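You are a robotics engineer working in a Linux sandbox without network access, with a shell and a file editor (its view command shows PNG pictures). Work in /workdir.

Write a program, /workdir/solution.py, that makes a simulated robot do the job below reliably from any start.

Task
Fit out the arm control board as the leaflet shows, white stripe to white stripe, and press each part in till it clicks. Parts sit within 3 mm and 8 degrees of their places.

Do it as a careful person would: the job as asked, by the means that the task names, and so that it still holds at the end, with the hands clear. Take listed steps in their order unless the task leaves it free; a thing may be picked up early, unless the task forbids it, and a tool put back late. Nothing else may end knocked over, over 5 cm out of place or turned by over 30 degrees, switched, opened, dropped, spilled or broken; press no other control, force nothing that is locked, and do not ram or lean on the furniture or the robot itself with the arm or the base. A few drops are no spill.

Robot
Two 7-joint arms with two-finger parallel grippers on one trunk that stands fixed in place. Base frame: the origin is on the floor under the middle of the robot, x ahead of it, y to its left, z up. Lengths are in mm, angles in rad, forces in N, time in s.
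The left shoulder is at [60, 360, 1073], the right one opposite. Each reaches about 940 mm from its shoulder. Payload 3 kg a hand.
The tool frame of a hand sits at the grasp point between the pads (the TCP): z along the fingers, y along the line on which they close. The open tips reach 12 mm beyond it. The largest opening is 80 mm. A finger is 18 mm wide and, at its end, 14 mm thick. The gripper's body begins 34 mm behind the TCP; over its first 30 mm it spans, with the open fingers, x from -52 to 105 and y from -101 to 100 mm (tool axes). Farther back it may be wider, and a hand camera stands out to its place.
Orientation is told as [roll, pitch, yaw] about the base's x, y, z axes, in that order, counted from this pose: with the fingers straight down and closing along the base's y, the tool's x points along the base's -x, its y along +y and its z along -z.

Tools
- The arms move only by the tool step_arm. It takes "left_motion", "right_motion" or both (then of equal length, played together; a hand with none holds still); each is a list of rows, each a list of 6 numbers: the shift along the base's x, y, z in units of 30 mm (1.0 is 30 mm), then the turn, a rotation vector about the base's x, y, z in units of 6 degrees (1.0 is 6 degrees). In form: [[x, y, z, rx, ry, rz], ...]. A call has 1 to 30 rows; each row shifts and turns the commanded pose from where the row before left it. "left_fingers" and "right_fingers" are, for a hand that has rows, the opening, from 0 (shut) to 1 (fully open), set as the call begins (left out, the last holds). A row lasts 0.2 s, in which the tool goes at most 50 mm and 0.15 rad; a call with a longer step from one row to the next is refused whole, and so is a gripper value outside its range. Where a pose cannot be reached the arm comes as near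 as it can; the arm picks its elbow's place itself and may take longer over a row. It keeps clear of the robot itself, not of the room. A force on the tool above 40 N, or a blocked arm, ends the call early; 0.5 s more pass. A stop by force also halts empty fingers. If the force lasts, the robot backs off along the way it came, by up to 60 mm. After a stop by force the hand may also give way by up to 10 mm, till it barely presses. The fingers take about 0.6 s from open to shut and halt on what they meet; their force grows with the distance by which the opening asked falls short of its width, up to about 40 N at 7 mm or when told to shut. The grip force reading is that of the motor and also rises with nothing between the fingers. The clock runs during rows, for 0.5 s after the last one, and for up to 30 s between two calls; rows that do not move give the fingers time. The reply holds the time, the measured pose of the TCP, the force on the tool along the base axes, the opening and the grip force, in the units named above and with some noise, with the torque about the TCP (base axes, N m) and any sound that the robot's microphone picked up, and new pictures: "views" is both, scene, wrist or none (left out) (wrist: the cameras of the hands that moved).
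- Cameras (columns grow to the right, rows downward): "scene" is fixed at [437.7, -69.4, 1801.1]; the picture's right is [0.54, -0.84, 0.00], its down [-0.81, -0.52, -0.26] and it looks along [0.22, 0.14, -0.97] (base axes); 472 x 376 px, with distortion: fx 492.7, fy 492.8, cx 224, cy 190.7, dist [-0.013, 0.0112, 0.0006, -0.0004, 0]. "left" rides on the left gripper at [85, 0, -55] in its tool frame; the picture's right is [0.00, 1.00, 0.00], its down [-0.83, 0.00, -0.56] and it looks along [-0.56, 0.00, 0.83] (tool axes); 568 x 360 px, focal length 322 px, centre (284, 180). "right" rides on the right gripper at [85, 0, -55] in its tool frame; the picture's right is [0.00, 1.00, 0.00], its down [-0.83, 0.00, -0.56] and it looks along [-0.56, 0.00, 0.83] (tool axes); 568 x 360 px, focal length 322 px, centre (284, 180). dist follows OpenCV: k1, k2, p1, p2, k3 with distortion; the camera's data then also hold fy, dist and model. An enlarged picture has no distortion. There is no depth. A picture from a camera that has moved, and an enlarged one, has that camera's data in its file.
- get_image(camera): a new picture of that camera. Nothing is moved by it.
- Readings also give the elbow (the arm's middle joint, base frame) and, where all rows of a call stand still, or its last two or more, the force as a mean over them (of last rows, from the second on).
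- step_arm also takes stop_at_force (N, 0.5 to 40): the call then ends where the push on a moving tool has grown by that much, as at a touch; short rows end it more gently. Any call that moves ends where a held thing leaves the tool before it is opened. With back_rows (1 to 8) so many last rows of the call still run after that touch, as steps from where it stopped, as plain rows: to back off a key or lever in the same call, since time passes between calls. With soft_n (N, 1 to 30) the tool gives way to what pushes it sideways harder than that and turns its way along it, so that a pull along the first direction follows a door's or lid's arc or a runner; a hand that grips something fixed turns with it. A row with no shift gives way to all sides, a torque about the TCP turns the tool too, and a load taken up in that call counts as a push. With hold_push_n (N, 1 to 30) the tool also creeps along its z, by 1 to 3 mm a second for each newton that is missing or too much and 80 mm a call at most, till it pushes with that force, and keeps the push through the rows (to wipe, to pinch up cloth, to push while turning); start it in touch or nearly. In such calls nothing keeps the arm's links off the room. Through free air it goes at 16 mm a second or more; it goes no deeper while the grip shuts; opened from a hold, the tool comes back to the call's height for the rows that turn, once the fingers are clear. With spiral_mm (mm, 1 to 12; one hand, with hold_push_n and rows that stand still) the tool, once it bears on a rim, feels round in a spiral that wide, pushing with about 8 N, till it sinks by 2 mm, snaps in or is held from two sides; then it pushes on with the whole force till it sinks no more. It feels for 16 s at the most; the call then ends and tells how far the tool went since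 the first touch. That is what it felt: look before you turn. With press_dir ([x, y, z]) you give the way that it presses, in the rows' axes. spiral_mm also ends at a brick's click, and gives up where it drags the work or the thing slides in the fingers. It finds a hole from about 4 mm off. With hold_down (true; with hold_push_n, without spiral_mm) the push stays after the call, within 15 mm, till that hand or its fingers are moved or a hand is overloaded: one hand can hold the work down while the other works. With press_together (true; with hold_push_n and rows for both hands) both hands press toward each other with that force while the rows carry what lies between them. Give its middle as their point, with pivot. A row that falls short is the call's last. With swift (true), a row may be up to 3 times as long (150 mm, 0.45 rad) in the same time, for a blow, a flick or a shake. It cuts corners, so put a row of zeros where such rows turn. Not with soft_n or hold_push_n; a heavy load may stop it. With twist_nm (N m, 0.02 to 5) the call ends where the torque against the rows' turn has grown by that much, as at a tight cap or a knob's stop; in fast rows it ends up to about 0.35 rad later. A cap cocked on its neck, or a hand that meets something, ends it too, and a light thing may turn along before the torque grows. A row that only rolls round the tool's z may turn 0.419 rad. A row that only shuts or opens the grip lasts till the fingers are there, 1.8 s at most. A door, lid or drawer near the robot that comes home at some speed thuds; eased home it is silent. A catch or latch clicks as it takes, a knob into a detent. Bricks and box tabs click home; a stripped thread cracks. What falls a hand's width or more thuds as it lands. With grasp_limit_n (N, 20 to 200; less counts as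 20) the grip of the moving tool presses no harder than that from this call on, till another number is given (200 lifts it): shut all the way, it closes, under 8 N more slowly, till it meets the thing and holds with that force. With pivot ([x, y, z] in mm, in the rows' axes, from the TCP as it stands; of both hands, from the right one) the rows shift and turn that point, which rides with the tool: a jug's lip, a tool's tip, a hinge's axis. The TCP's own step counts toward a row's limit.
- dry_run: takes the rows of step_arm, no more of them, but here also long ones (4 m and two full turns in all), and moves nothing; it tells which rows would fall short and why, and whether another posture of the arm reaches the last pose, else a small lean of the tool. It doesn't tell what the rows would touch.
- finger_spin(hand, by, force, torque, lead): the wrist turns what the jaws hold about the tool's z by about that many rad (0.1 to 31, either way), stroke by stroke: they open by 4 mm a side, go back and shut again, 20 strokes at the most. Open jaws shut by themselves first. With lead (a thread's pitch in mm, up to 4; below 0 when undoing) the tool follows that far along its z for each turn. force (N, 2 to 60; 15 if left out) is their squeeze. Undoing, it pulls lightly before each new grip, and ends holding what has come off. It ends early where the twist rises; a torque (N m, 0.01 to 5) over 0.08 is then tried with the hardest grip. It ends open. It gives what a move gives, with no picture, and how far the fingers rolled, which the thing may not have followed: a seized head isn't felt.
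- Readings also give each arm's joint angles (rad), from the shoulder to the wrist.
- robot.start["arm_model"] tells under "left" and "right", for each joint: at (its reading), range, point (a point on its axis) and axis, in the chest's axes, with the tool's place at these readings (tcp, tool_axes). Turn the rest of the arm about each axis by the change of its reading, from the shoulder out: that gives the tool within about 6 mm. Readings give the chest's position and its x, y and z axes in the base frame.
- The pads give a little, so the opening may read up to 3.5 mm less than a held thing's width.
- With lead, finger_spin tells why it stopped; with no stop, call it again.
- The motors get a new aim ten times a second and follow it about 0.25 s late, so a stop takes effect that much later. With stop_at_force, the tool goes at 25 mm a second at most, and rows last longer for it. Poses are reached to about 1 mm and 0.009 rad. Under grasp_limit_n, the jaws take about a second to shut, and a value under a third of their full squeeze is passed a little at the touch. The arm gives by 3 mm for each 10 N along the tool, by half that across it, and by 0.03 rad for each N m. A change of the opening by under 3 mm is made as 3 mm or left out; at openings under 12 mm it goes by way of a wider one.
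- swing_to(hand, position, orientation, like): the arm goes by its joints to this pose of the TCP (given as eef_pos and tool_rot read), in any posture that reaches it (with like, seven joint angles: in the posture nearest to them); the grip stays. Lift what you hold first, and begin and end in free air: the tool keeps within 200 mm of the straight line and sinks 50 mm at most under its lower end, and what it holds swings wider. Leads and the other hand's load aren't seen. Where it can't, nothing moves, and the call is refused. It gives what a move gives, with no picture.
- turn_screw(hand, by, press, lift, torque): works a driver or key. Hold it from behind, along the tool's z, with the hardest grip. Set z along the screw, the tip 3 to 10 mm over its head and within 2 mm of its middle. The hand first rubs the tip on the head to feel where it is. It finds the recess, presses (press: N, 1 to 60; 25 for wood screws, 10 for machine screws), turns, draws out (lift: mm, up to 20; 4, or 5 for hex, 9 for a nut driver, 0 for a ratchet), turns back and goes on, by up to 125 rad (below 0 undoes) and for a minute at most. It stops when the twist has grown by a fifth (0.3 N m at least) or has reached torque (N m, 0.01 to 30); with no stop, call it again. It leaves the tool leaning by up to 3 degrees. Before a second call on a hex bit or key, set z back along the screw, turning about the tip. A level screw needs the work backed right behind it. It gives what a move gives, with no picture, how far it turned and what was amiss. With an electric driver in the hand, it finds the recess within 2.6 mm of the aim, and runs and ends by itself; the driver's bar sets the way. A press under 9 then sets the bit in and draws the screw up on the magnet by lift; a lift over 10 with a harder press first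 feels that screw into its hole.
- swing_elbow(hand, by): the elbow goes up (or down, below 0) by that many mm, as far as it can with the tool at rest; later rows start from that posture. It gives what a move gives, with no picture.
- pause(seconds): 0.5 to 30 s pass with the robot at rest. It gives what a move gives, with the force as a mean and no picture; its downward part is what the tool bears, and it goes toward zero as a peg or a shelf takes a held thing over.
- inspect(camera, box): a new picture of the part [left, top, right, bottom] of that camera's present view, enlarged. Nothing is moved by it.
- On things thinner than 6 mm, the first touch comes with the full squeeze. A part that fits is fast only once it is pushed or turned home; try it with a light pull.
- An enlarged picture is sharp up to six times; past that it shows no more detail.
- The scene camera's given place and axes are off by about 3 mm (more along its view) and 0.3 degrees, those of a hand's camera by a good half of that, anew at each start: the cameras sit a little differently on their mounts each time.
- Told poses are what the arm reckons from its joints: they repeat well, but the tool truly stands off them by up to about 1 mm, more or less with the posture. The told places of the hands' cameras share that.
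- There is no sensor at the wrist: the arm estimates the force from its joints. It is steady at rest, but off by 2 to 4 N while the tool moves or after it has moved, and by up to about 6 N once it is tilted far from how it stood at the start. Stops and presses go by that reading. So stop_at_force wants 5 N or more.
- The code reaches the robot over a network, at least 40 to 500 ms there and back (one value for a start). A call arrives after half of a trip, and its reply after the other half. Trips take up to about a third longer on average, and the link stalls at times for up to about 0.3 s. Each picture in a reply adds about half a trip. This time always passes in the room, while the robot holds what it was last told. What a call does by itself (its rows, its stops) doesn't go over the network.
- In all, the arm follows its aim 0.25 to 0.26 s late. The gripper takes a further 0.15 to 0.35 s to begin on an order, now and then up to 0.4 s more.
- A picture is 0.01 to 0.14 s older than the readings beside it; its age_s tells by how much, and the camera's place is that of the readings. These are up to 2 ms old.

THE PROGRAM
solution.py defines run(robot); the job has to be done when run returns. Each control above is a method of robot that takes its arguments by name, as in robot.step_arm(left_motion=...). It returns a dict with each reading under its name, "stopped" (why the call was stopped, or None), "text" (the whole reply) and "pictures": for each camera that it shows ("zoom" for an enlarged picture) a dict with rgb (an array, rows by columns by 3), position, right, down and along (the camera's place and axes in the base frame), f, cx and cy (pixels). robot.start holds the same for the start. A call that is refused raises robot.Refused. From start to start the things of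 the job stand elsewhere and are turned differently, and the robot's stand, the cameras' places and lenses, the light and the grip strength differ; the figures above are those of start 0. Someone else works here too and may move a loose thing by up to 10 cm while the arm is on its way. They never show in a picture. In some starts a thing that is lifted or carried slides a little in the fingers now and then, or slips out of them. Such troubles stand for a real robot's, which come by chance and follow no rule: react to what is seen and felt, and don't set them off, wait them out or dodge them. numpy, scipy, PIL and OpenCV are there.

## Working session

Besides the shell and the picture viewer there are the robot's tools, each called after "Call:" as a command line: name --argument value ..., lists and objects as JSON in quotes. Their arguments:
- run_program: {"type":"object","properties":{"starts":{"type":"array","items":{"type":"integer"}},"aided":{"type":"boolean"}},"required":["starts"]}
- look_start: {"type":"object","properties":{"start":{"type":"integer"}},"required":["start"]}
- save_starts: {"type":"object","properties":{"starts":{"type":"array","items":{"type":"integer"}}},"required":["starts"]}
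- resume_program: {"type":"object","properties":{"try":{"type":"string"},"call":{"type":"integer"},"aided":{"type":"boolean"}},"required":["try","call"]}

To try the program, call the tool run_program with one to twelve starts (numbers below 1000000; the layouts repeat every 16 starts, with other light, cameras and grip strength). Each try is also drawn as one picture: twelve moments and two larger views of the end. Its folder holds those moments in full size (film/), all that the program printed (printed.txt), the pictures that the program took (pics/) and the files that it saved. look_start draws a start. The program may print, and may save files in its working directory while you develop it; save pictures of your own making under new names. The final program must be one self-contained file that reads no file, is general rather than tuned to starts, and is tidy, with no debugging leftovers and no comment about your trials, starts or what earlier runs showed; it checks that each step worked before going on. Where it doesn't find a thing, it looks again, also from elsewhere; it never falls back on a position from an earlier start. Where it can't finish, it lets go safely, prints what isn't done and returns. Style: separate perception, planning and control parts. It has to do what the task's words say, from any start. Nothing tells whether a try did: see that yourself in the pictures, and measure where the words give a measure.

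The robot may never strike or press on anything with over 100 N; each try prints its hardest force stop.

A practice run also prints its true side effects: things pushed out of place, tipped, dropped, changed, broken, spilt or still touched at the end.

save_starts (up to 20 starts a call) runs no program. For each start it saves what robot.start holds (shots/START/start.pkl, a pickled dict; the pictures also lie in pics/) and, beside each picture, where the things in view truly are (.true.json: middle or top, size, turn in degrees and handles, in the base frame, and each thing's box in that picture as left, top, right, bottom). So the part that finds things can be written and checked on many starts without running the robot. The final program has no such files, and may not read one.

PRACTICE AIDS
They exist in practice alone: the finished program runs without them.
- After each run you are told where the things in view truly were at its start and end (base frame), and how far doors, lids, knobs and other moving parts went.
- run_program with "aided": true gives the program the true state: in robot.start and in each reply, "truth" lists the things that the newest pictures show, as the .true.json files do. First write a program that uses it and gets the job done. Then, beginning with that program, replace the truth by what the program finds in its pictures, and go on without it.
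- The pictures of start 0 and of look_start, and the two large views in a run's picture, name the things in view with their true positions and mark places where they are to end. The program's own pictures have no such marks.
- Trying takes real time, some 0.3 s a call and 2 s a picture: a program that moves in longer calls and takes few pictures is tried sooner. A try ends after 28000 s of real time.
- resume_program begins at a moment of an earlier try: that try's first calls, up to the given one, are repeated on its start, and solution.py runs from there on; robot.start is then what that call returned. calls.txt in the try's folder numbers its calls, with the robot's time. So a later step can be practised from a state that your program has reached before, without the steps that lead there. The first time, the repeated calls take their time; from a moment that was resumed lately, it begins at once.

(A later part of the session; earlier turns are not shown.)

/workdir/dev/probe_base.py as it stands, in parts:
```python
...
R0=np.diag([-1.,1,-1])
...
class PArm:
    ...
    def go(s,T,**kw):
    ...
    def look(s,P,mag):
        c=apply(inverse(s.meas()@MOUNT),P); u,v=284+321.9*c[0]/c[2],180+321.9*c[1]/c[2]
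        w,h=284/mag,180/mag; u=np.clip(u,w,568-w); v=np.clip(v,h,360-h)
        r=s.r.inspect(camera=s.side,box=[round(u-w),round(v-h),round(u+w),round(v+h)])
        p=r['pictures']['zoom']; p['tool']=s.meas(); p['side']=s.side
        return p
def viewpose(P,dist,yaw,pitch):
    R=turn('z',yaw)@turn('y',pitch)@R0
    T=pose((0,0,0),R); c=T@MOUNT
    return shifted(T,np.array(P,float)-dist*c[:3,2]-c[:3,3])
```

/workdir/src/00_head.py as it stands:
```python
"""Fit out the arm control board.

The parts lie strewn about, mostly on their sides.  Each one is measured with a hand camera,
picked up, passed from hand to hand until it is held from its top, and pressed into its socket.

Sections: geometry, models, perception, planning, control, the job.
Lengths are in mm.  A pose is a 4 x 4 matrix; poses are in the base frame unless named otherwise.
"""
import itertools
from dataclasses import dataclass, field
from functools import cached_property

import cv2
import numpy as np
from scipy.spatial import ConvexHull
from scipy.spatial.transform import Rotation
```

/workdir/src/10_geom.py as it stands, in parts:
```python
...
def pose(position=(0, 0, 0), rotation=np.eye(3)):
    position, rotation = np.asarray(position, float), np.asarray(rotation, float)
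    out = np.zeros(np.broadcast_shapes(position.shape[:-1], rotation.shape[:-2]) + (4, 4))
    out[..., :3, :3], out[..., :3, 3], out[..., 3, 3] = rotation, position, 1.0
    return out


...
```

View /workdir/pics/a.png

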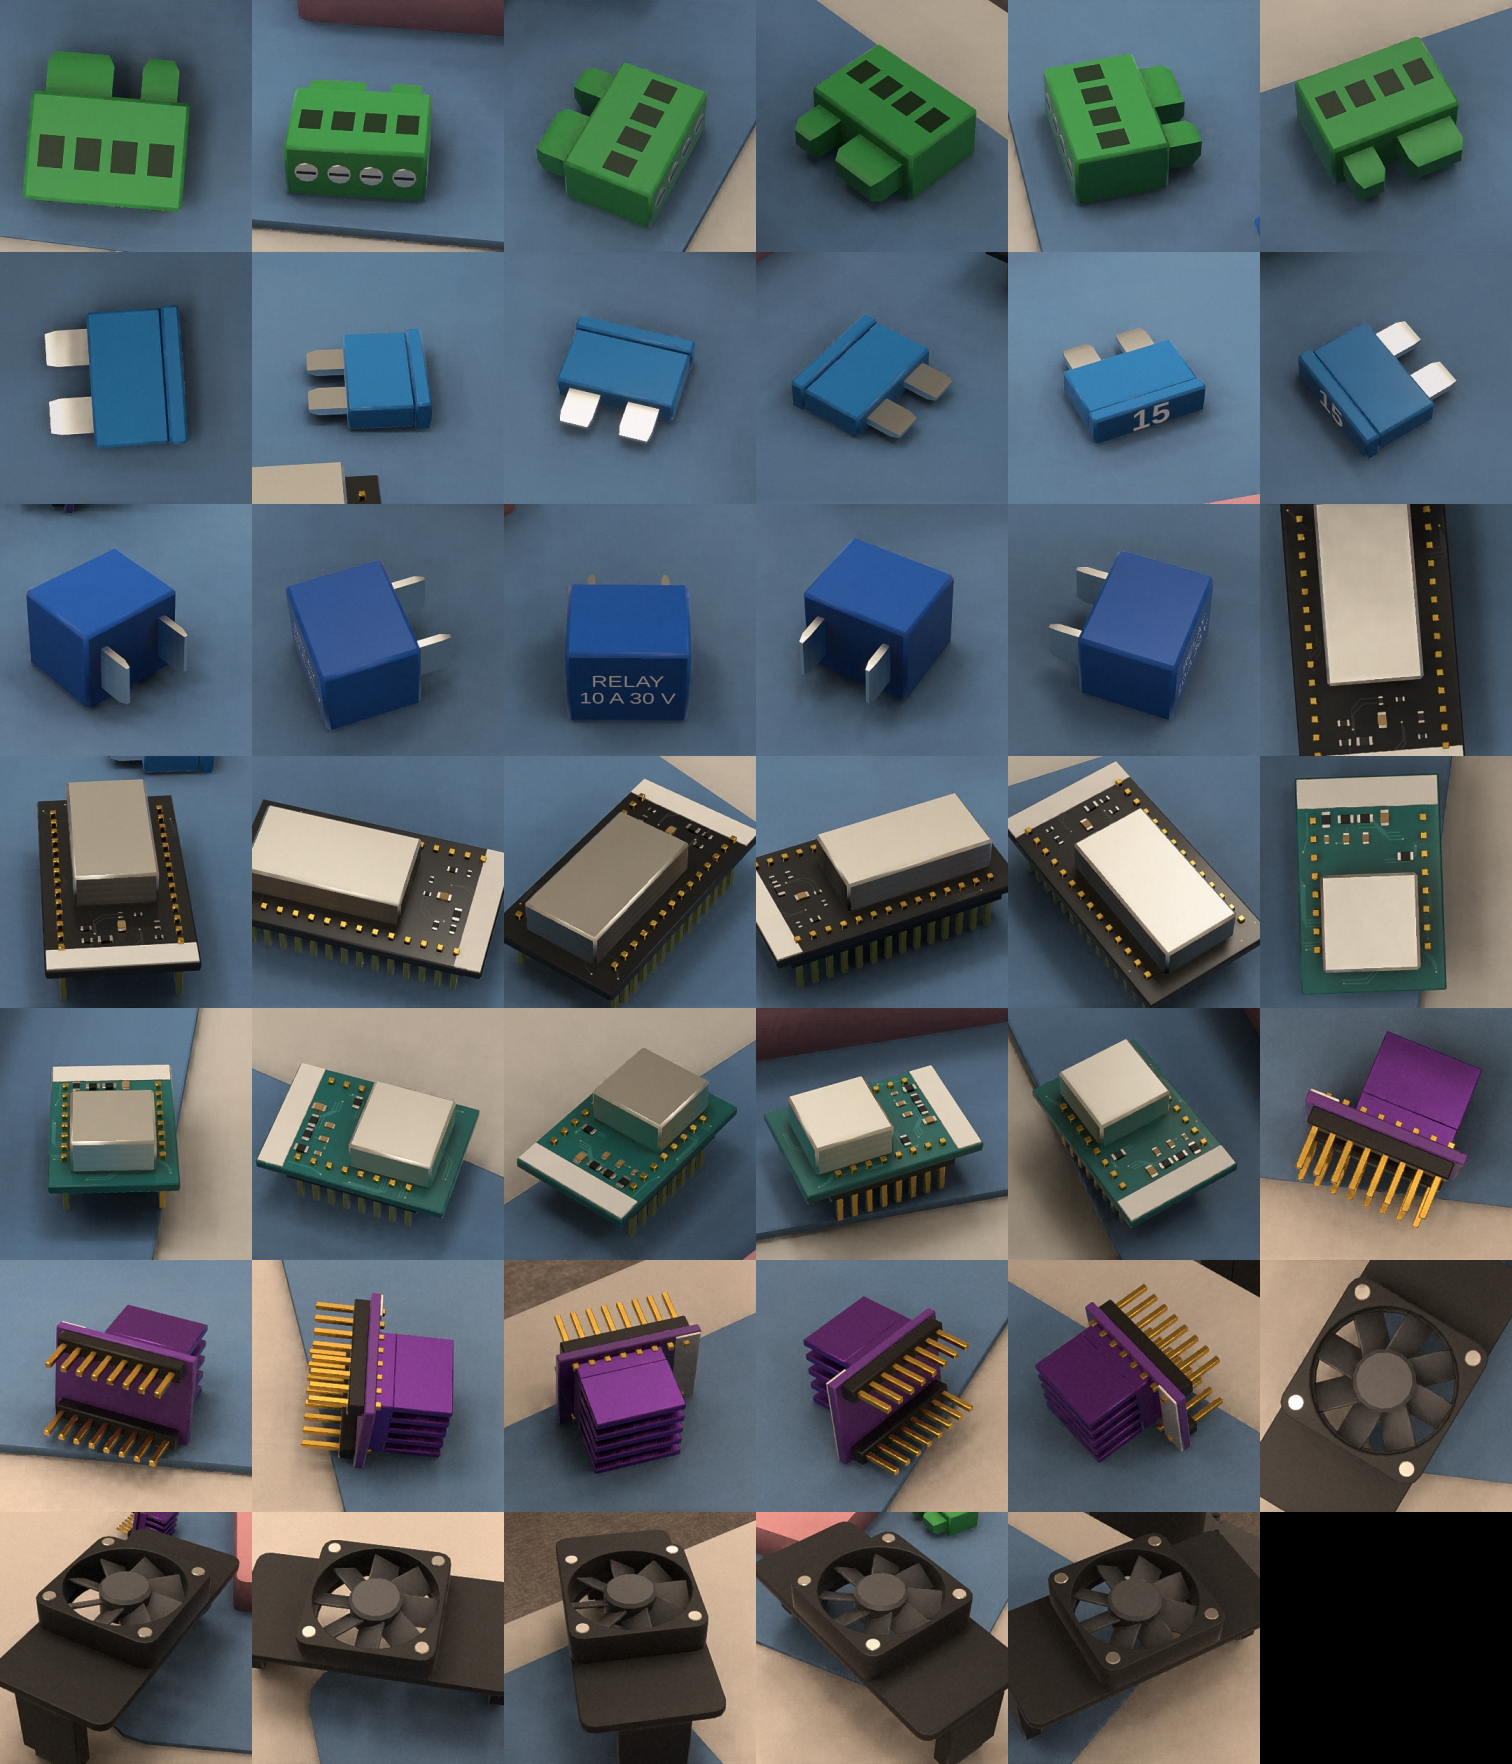

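```bash
cd /workdir; python3 - <<'E'
import pickle,cv2,numpy as np
D=pickle.load(open('data/m0.pkl','rb'))
ims=[D[i][1]['rgb'][::-1,::-1,::-1] for i in (29,32,33,35,36,38,40,41,45)]
cv2.imwrite('pics/a.png',np.vstack([np.hstack(ims[i:i+3]) for i in range(0,len(ims),3)]))
E
cat src/00_head.py src/10_geom.py dev/probe_base.py > solution.py; cat >> solution.py <<'E'
def run(robot):
    A={s:PArm(robot,s) for s in('left','right')}
    park={'left':pose((380,480,1000),R0),'right':pose((380,-480,1000),R0)}
    T=robot.start['truth']; D=[]
    pick=lambda n,i=0:[t for t in T if t['name']==n][i]
    A['left'].go(park['left']); a=A['right']
    fan=pick('cooling fan')
    jobs=[fan,pick('arming plug')]
    if fan['tilt']<5: jobs.append(pick('processor module'))
    for t in jobs:
        for yaw,pitch in((0,32),(0,-30),(-70,0),(-140,-10),(70,-25),(150,-20)):
            big=t['name']=='cooling fan'
            if a.go(viewpose(t['centre'],225 if pitch<20 else 190,yaw+7,pitch),still=2) is None: continue
            D.append((t,a.look(t['centre'],2.2 if big else 5 if 'proc' in t['name'] else 6)))
    pickle.dump(D,open('D.pkl','wb'))
E
```

```text
(no output)
```

View /workdir/pics/a.png

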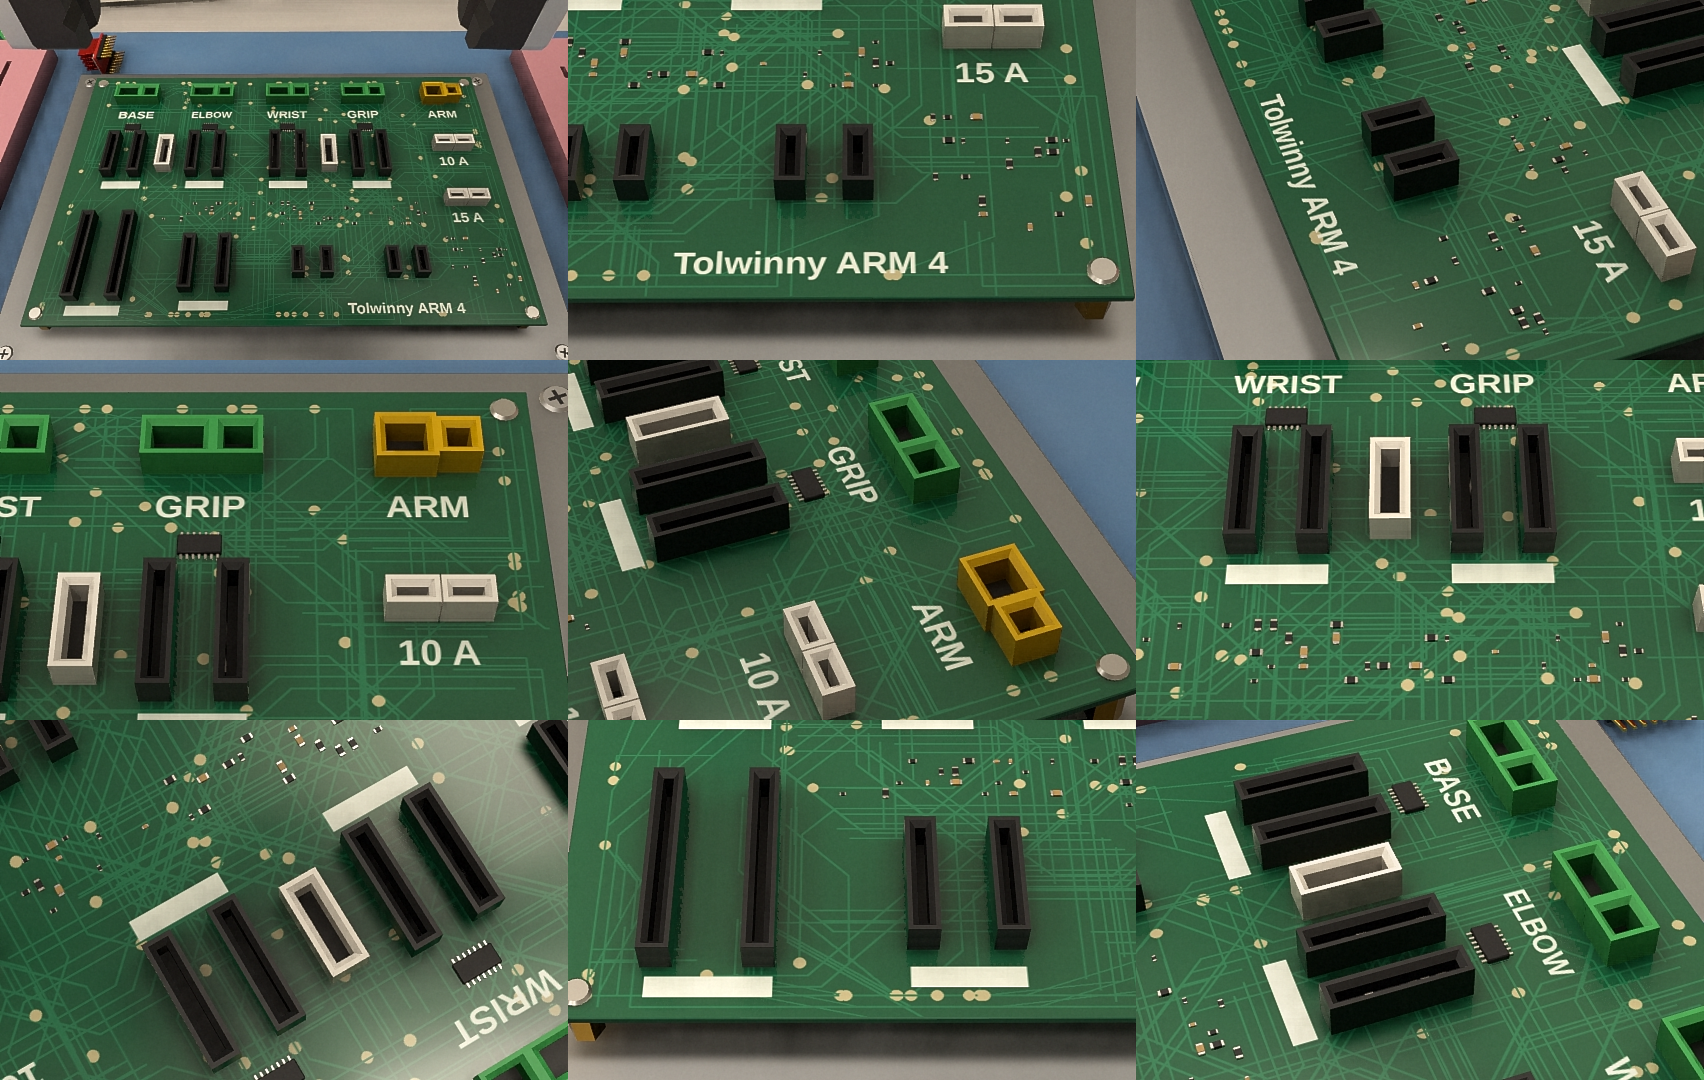

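Call:
run_program --starts '[4,14]' --aided true

```text
start 4: the program ran to its end; ended at 96 s after 34 calls; force stops 0; side effects: none; picture: runs/010_start4/film.png
truly, at the start (base frame, mm): stepper driver middle [748.0, 14.0, 750.0], turned 36.0 degrees; motor plug middle [771.0, 120.0, 747.0], turned -106.0 degrees; stepper driver middle [558.0, -56.0, 756.0], turned 23.0 degrees; motor plug middle [726.0, 112.0, 752.0], turned -23.0 degrees; stepper driver middle [542.0, -101.0, 750.0], turned 153.0 degrees; motor plug middle [735.0, 264.0, 747.0], turned 142.0 degrees; stepper driver middle [428.0, -59.0, 750.0], turned -147.0 degrees; motor plug middle [535.0, 28.0, 747.0], turned -95.0 degrees; arming plug middle [753.0, -124.0, 747.0], turned -20.0 degrees; blade fuse middle [510.0, -130.0, 744.0], turned -78.0 degrees; blade fuse middle [437.0, -255.0, 744.0], turned 79.0 degrees; plug-in relay middle [472.0, -128.0, 750.0], turned 161.0 degrees; plug-in relay middle [728.0, -70.0, 758.0], turned -80.0 degrees; processor module middle [630.0, -322.0, 749.0], turned -31.0 degrees; network module middle [589.0, 120.0, 752.0], turned 75.0 degrees; cooling fan middle [446.0, 88.0, 762.0], turned 167.0 degrees
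truly, at the end (base frame, mm): stepper driver middle [748.0, 14.0, 750.0], turned 36.0 degrees; motor plug middle [771.0, 120.0, 747.0], turned -106.0 degrees; stepper driver middle [558.0, -56.0, 756.0], turned 23.0 degrees; motor plug middle [726.0, 112.0, 752.0], turned -23.0 degrees; stepper driver middle [542.0, -101.0, 750.0], turned 153.0 degrees; motor plug middle [735.0, 264.0, 747.0], turned 142.0 degrees; stepper driver middle [428.0, -59.0, 750.0], turned -147.0 degrees; motor plug middle [535.0, 28.0, 747.0], turned -95.0 degrees; arming plug middle [753.0, -124.0, 747.0], turned -20.0 degrees; blade fuse middle [510.0, -130.0, 744.0], turned -78.0 degrees; blade fuse middle [437.0, -255.0, 744.0], turned 79.0 degrees; plug-in relay middle [472.0, -128.0, 750.0], turned 161.0 degrees; plug-in relay middle [728.0, -70.0, 758.0], turned -80.0 degrees; processor module middle [630.0, -322.0, 749.0], turned -31.0 degrees; network module middle [589.0, 120.0, 752.0], turned 75.0 degrees; cooling fan middle [446.0, 88.0, 762.0], turned 167.0 degrees
unreachable
unreachable
unreachable

start 14: the program ran to its end; ended at 73 s after 25 calls; force stops 0; side effects: none; picture: runs/010_start14/film.png
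truly, at the start (base frame, mm): stepper driver middle [694.0, -49.0, 750.0], turned 151.0 degrees; motor plug middle [699.0, -175.0, 747.0], turned 36.0 degrees; stepper driver middle [356.0, 105.0, 748.0], turned 146.0 degrees; motor plug middle [444.0, 178.0, 747.0], turned 73.0 degrees; stepper driver middle [717.0, 49.0, 750.0], turned -104.0 degrees; motor plug middle [628.0, 169.0, 747.0], turned 82.0 degrees; stepper driver middle [481.0, -63.0, 750.0], turned 91.0 degrees; motor plug middle [381.0, -176.0, 747.0], turned 140.0 degrees; arming plug middle [552.0, -245.0, 751.0], turned -14.0 degrees; blade fuse middle [443.0, -227.0, 744.0], turned 141.0 degrees; blade fuse middle [704.0, -411.0, 744.0], turned 164.0 degrees; plug-in relay middle [557.0, 15.0, 755.0], turned 177.0 degrees; plug-in relay middle [425.0, -18.0, 750.0], turned 165.0 degrees; processor module middle [658.0, -420.0, 750.0], turned 3.0 degrees; network module middle [477.0, -19.0, 750.0], turned -13.0 degrees; cooling fan middle [479.0, -206.0, 762.0], turned -123.0 degrees
truly, at the end (base frame, mm): stepper driver middle [694.0, -49.0, 750.0], turned 151.0 degrees; motor plug middle [699.0, -175.0, 747.0], turned 36.0 degrees; stepper driver middle [356.0, 105.0, 748.0], turned 146.0 degrees; motor plug middle [444.0, 178.0, 747.0], turned 73.0 degrees; stepper driver middle [717.0, 49.0, 750.0], turned -104.0 degrees; motor plug middle [628.0, 169.0, 747.0], turned 82.0 degrees; stepper driver middle [481.0, -63.0, 750.0], turned 91.0 degrees; motor plug middle [381.0, -176.0, 747.0], turned 140.0 degrees; arming plug middle [552.0, -245.0, 751.0], turned -14.0 degrees; blade fuse middle [443.0, -227.0, 744.0], turned 141.0 degrees; plug-in relay middle [557.0, 15.0, 755.0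], turned 177.0 degrees; plug-in relay middle [425.0, -18.0, 750.0], turned 165.0 degrees; processor module middle [658.0, -420.0, 750.0], turned 3.0 degrees; network module middle [477.0, -19.0, 750.0], turned -13.0 degrees; cooling fan middle [479.0, -206.0, 762.0], turned -123.0 degrees; rover wheel middle [436.0, 446.0, 778.0], turned -180.0 degrees
unreachable
```

```bash
cd /workdir; cp runs/010_start4/D.pkl data/m4.pkl; cp runs/010_start14/D.pkl data/m14.pkl; python3 - <<'E'
import pickle,cv2,numpy as np
D=pickle.load(open('data/m4.pkl','rb')); E=pickle.load(open('data/m14.pkl','rb')); print(len(D),len(E))
ims=[p['rgb'][::-1,::-1,::-1][:,84:484] for t,p in D[:12]+E]
ims=[cv2.resize(i,None,fx=.65,fy=.65,interpolation=cv2.INTER_AREA) for i in ims]
while len(ims)%6: ims.append(ims[0]*0)
cv2.imwrite('pics/b.png',np.vstack([np.hstack(ims[i:i+6]) for i in range(0,len(ims),6)]))
E
```

```text
15 11
```

View /workdir/pics/b.png

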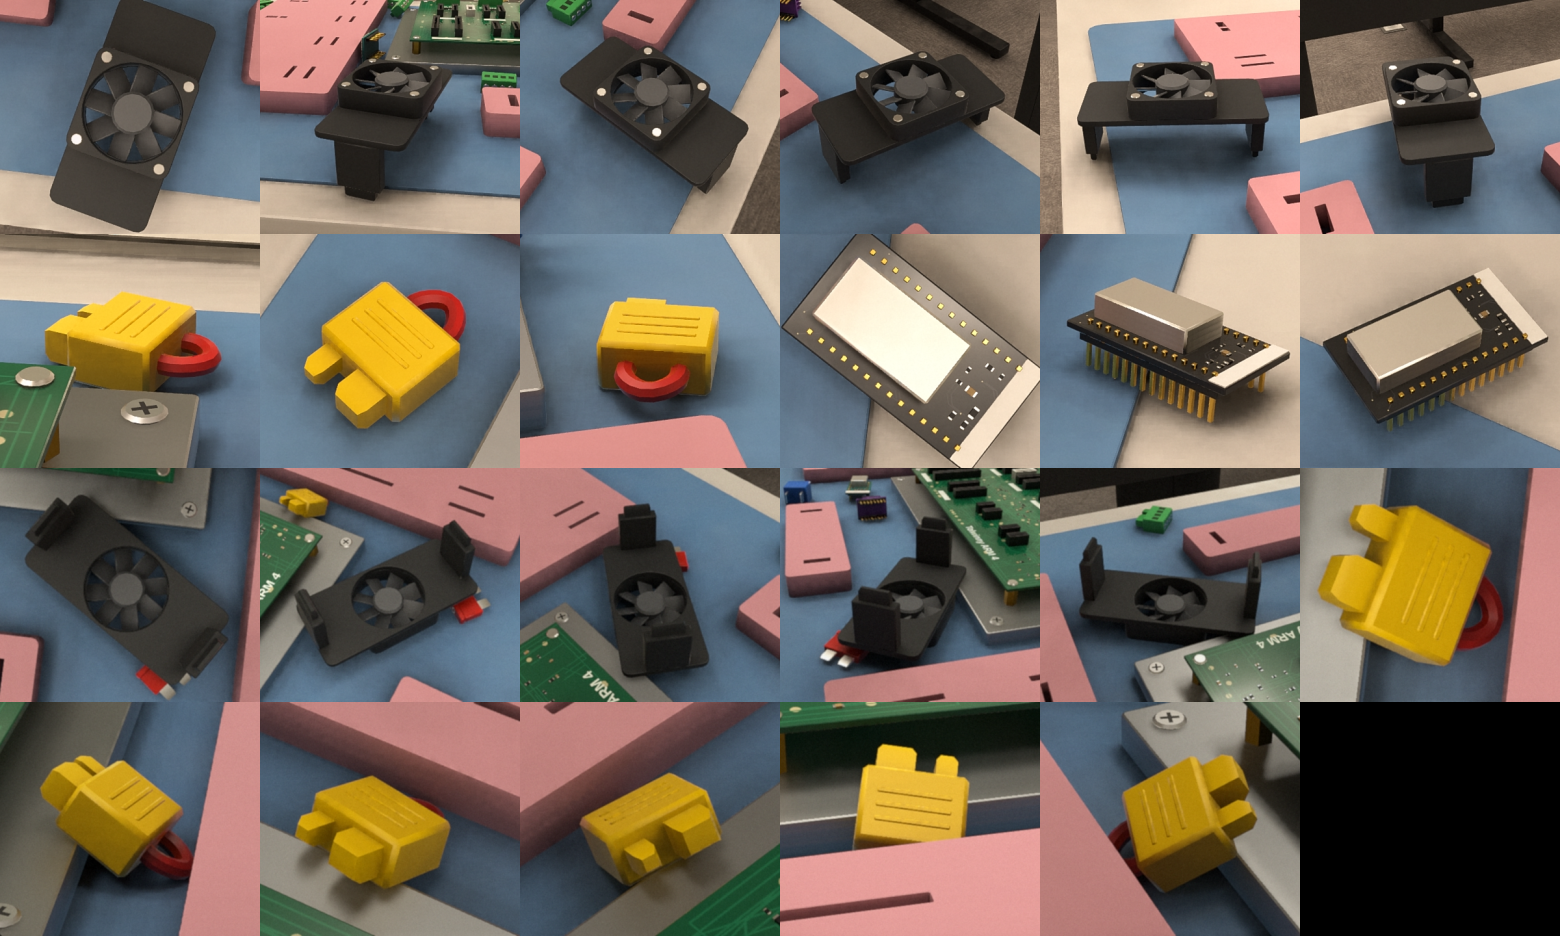

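```bash
cd /workdir
python3 - <<'E'
import pickle,cv2,numpy as np,glob
def mat(im):
    f=im.reshape(-1,3).astype(float); m=(f[:,2]>1.25*f[:,0])&(f[:,2]<2.1*f[:,0])&(f[:,1]>f[:,0]*1.1)&(f[:,2]>f[:,1]*1.05)
    return np.median(f[m],0) if m.sum()>5000 else None
for n in('m0','m4'):
  D=pickle.load(open(f'data/{n}.pkl','rb'))
  for i,(t,p) in list(enumerate(D))[::3]:
    c=mat(p['rgb'])
    if c is not None: print(i,p['side'],c,np.round(np.log(c[[0,2]]/c[1]),2),end=' | ')
  print()
for s in range(16):
    st=pickle.load(open(f'shots/{s}/start.pkl','rb'))
    print(s,[ (c,np.round(np.log(c[[0,2]]/c[1]),2).tolist()) for c in [mat(st['pictures'][k]['rgb']) for k in('left','right')] if c is not None])
D=pickle.load(open('data/m0.pkl','rb'))
ims=[cv2.resize(D[i][1]['rgb'][::-1,::-1,::-1][20:340,124:444],None,fx=1.6,fy=1.6,interpolation=cv2.INTER_CUBIC) for i in (0,3,6,47,49,48)]
cv2.imwrite('pics/a.png',np.vstack([np.hstack(ims[i:i+3]) for i in range(0,len(ims),3)]))
E
```

```text
0 right [ 79. 101. 120.] [-0.25  0.17] | 3 right [ 67.  87. 106.] [-0.26  0.2 ] | 6 right [ 74.  94. 112.] [-0.24  0.18] | 9 right [ 80. 102. 124.] [-0.24  0.2 ] | 12 right [ 92. 117. 141.] [-0.24  0.19] | 15 right [ 87. 109. 131.] [-0.23  0.18] | 18 right [ 87. 111. 134.] [-0.24  0.19] | 21 right [ 91. 115. 138.] [-0.23  0.18] | 24 right [ 75.  96. 115.] [-0.25  0.18] | 27 right [ 76.  97. 116.] [-0.24  0.18] | 30 right [ 88. 111. 132.] [-0.23  0.17] | 33 right [ 75.  94. 112.] [-0.23  0.18] | 36 right [ 92. 118. 139.] [-0.25  0.16] | 42 right [ 73.  91. 109.] [-0.22  0.18] | 45 right [ 97. 122. 144.] [-0.23  0.17] | 48 left [116. 137. 156.] [-0.17  0.13] | 51 left [ 96. 113. 130.] [-0.16  0.14] | 54 left [ 84.  98. 111.] [-0.15  0.12] | 57 left [ 97. 113. 129.] [-0.15  0.13] | 
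0 right [ 96. 116. 135.] [-0.19  0.15] | 3 right [ 83. 102. 120.] [-0.21  0.16] | 6 right [109. 134. 155.] [-0.21  0.15] | 9 right [ 91. 109. 127.] [-0.18  0.15] | 12 right [ 75.  92. 108.] [-0.2   0.16] | 
0 [(array([ 97., 115., 132.]), [-0.17, 0.14]), (array([ 83., 105., 126.]), [-0.24, 0.18])]
1 [(array([61., 79., 98.]), [-0.26, 0.22]), (array([64., 80., 99.]), [-0.22, 0.21])]
2 [(array([57., 76., 91.]), [-0.29, 0.18]), (array([ 77.,  98., 116.]), [-0.24, 0.17])]
3 [(array([ 61.,  80., 100.]), [-0.27, 0.22]), (array([ 61.,  82., 105.]), [-0.3, 0.25])]
4 [(array([ 79.,  99., 116.]), [-0.23, 0.16]), (array([ 76.,  93., 108.]), [-0.2, 0.15])]
5 [(array([ 84., 111., 136.]), [-0.28, 0.2]), (array([ 99., 129., 158.]), [-0.26, 0.2])]
6 [(array([ 67.,  89., 111.]), [-0.28, 0.22]), (array([ 78., 102., 128.]), [-0.27, 0.23])]
7 [(array([ 87., 112., 134.]), [-0.25, 0.18]), (array([ 72.,  92., 108.]), [-0.25, 0.16])]
8 [(array([ 73.,  96., 123.]), [-0.27, 0.25]), (array([ 72.,  94., 118.]), [-0.27, 0.23])]
9 [(array([ 65.,  83., 102.]), [-0.24, 0.21]), (array([ 89., 117., 143.]), [-0.27, 0.2])]
10 [(array([ 68.,  90., 113.]), [-0.28, 0.23]), (array([ 74.,  97., 122.]), [-0.27, 0.23])]
11 [(array([ 65.,  85., 107.]), [-0.27, 0.23]), (array([ 94., 119., 144.]), [-0.24, 0.19])]
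12 [(array([ 70.,  94., 121.]), [-0.29, 0.25]), (array([ 65.,  88., 115.]), [-0.3, 0.27])]
13 [(array([ 77., 101., 122.]), [-0.27, 0.19]), (array([ 89., 113., 134.]), [-0.24, 0.17])]
14 [(array([ 67.,  87., 102.]), [-0.26, 0.16]), (array([62., 79., 94.]), [-0.24, 0.17])]
15 [(array([ 66.,  87., 113.]), [-0.28, 0.26]), (array([ 70.,  87., 110.]), [-0.22, 0.23])]
```

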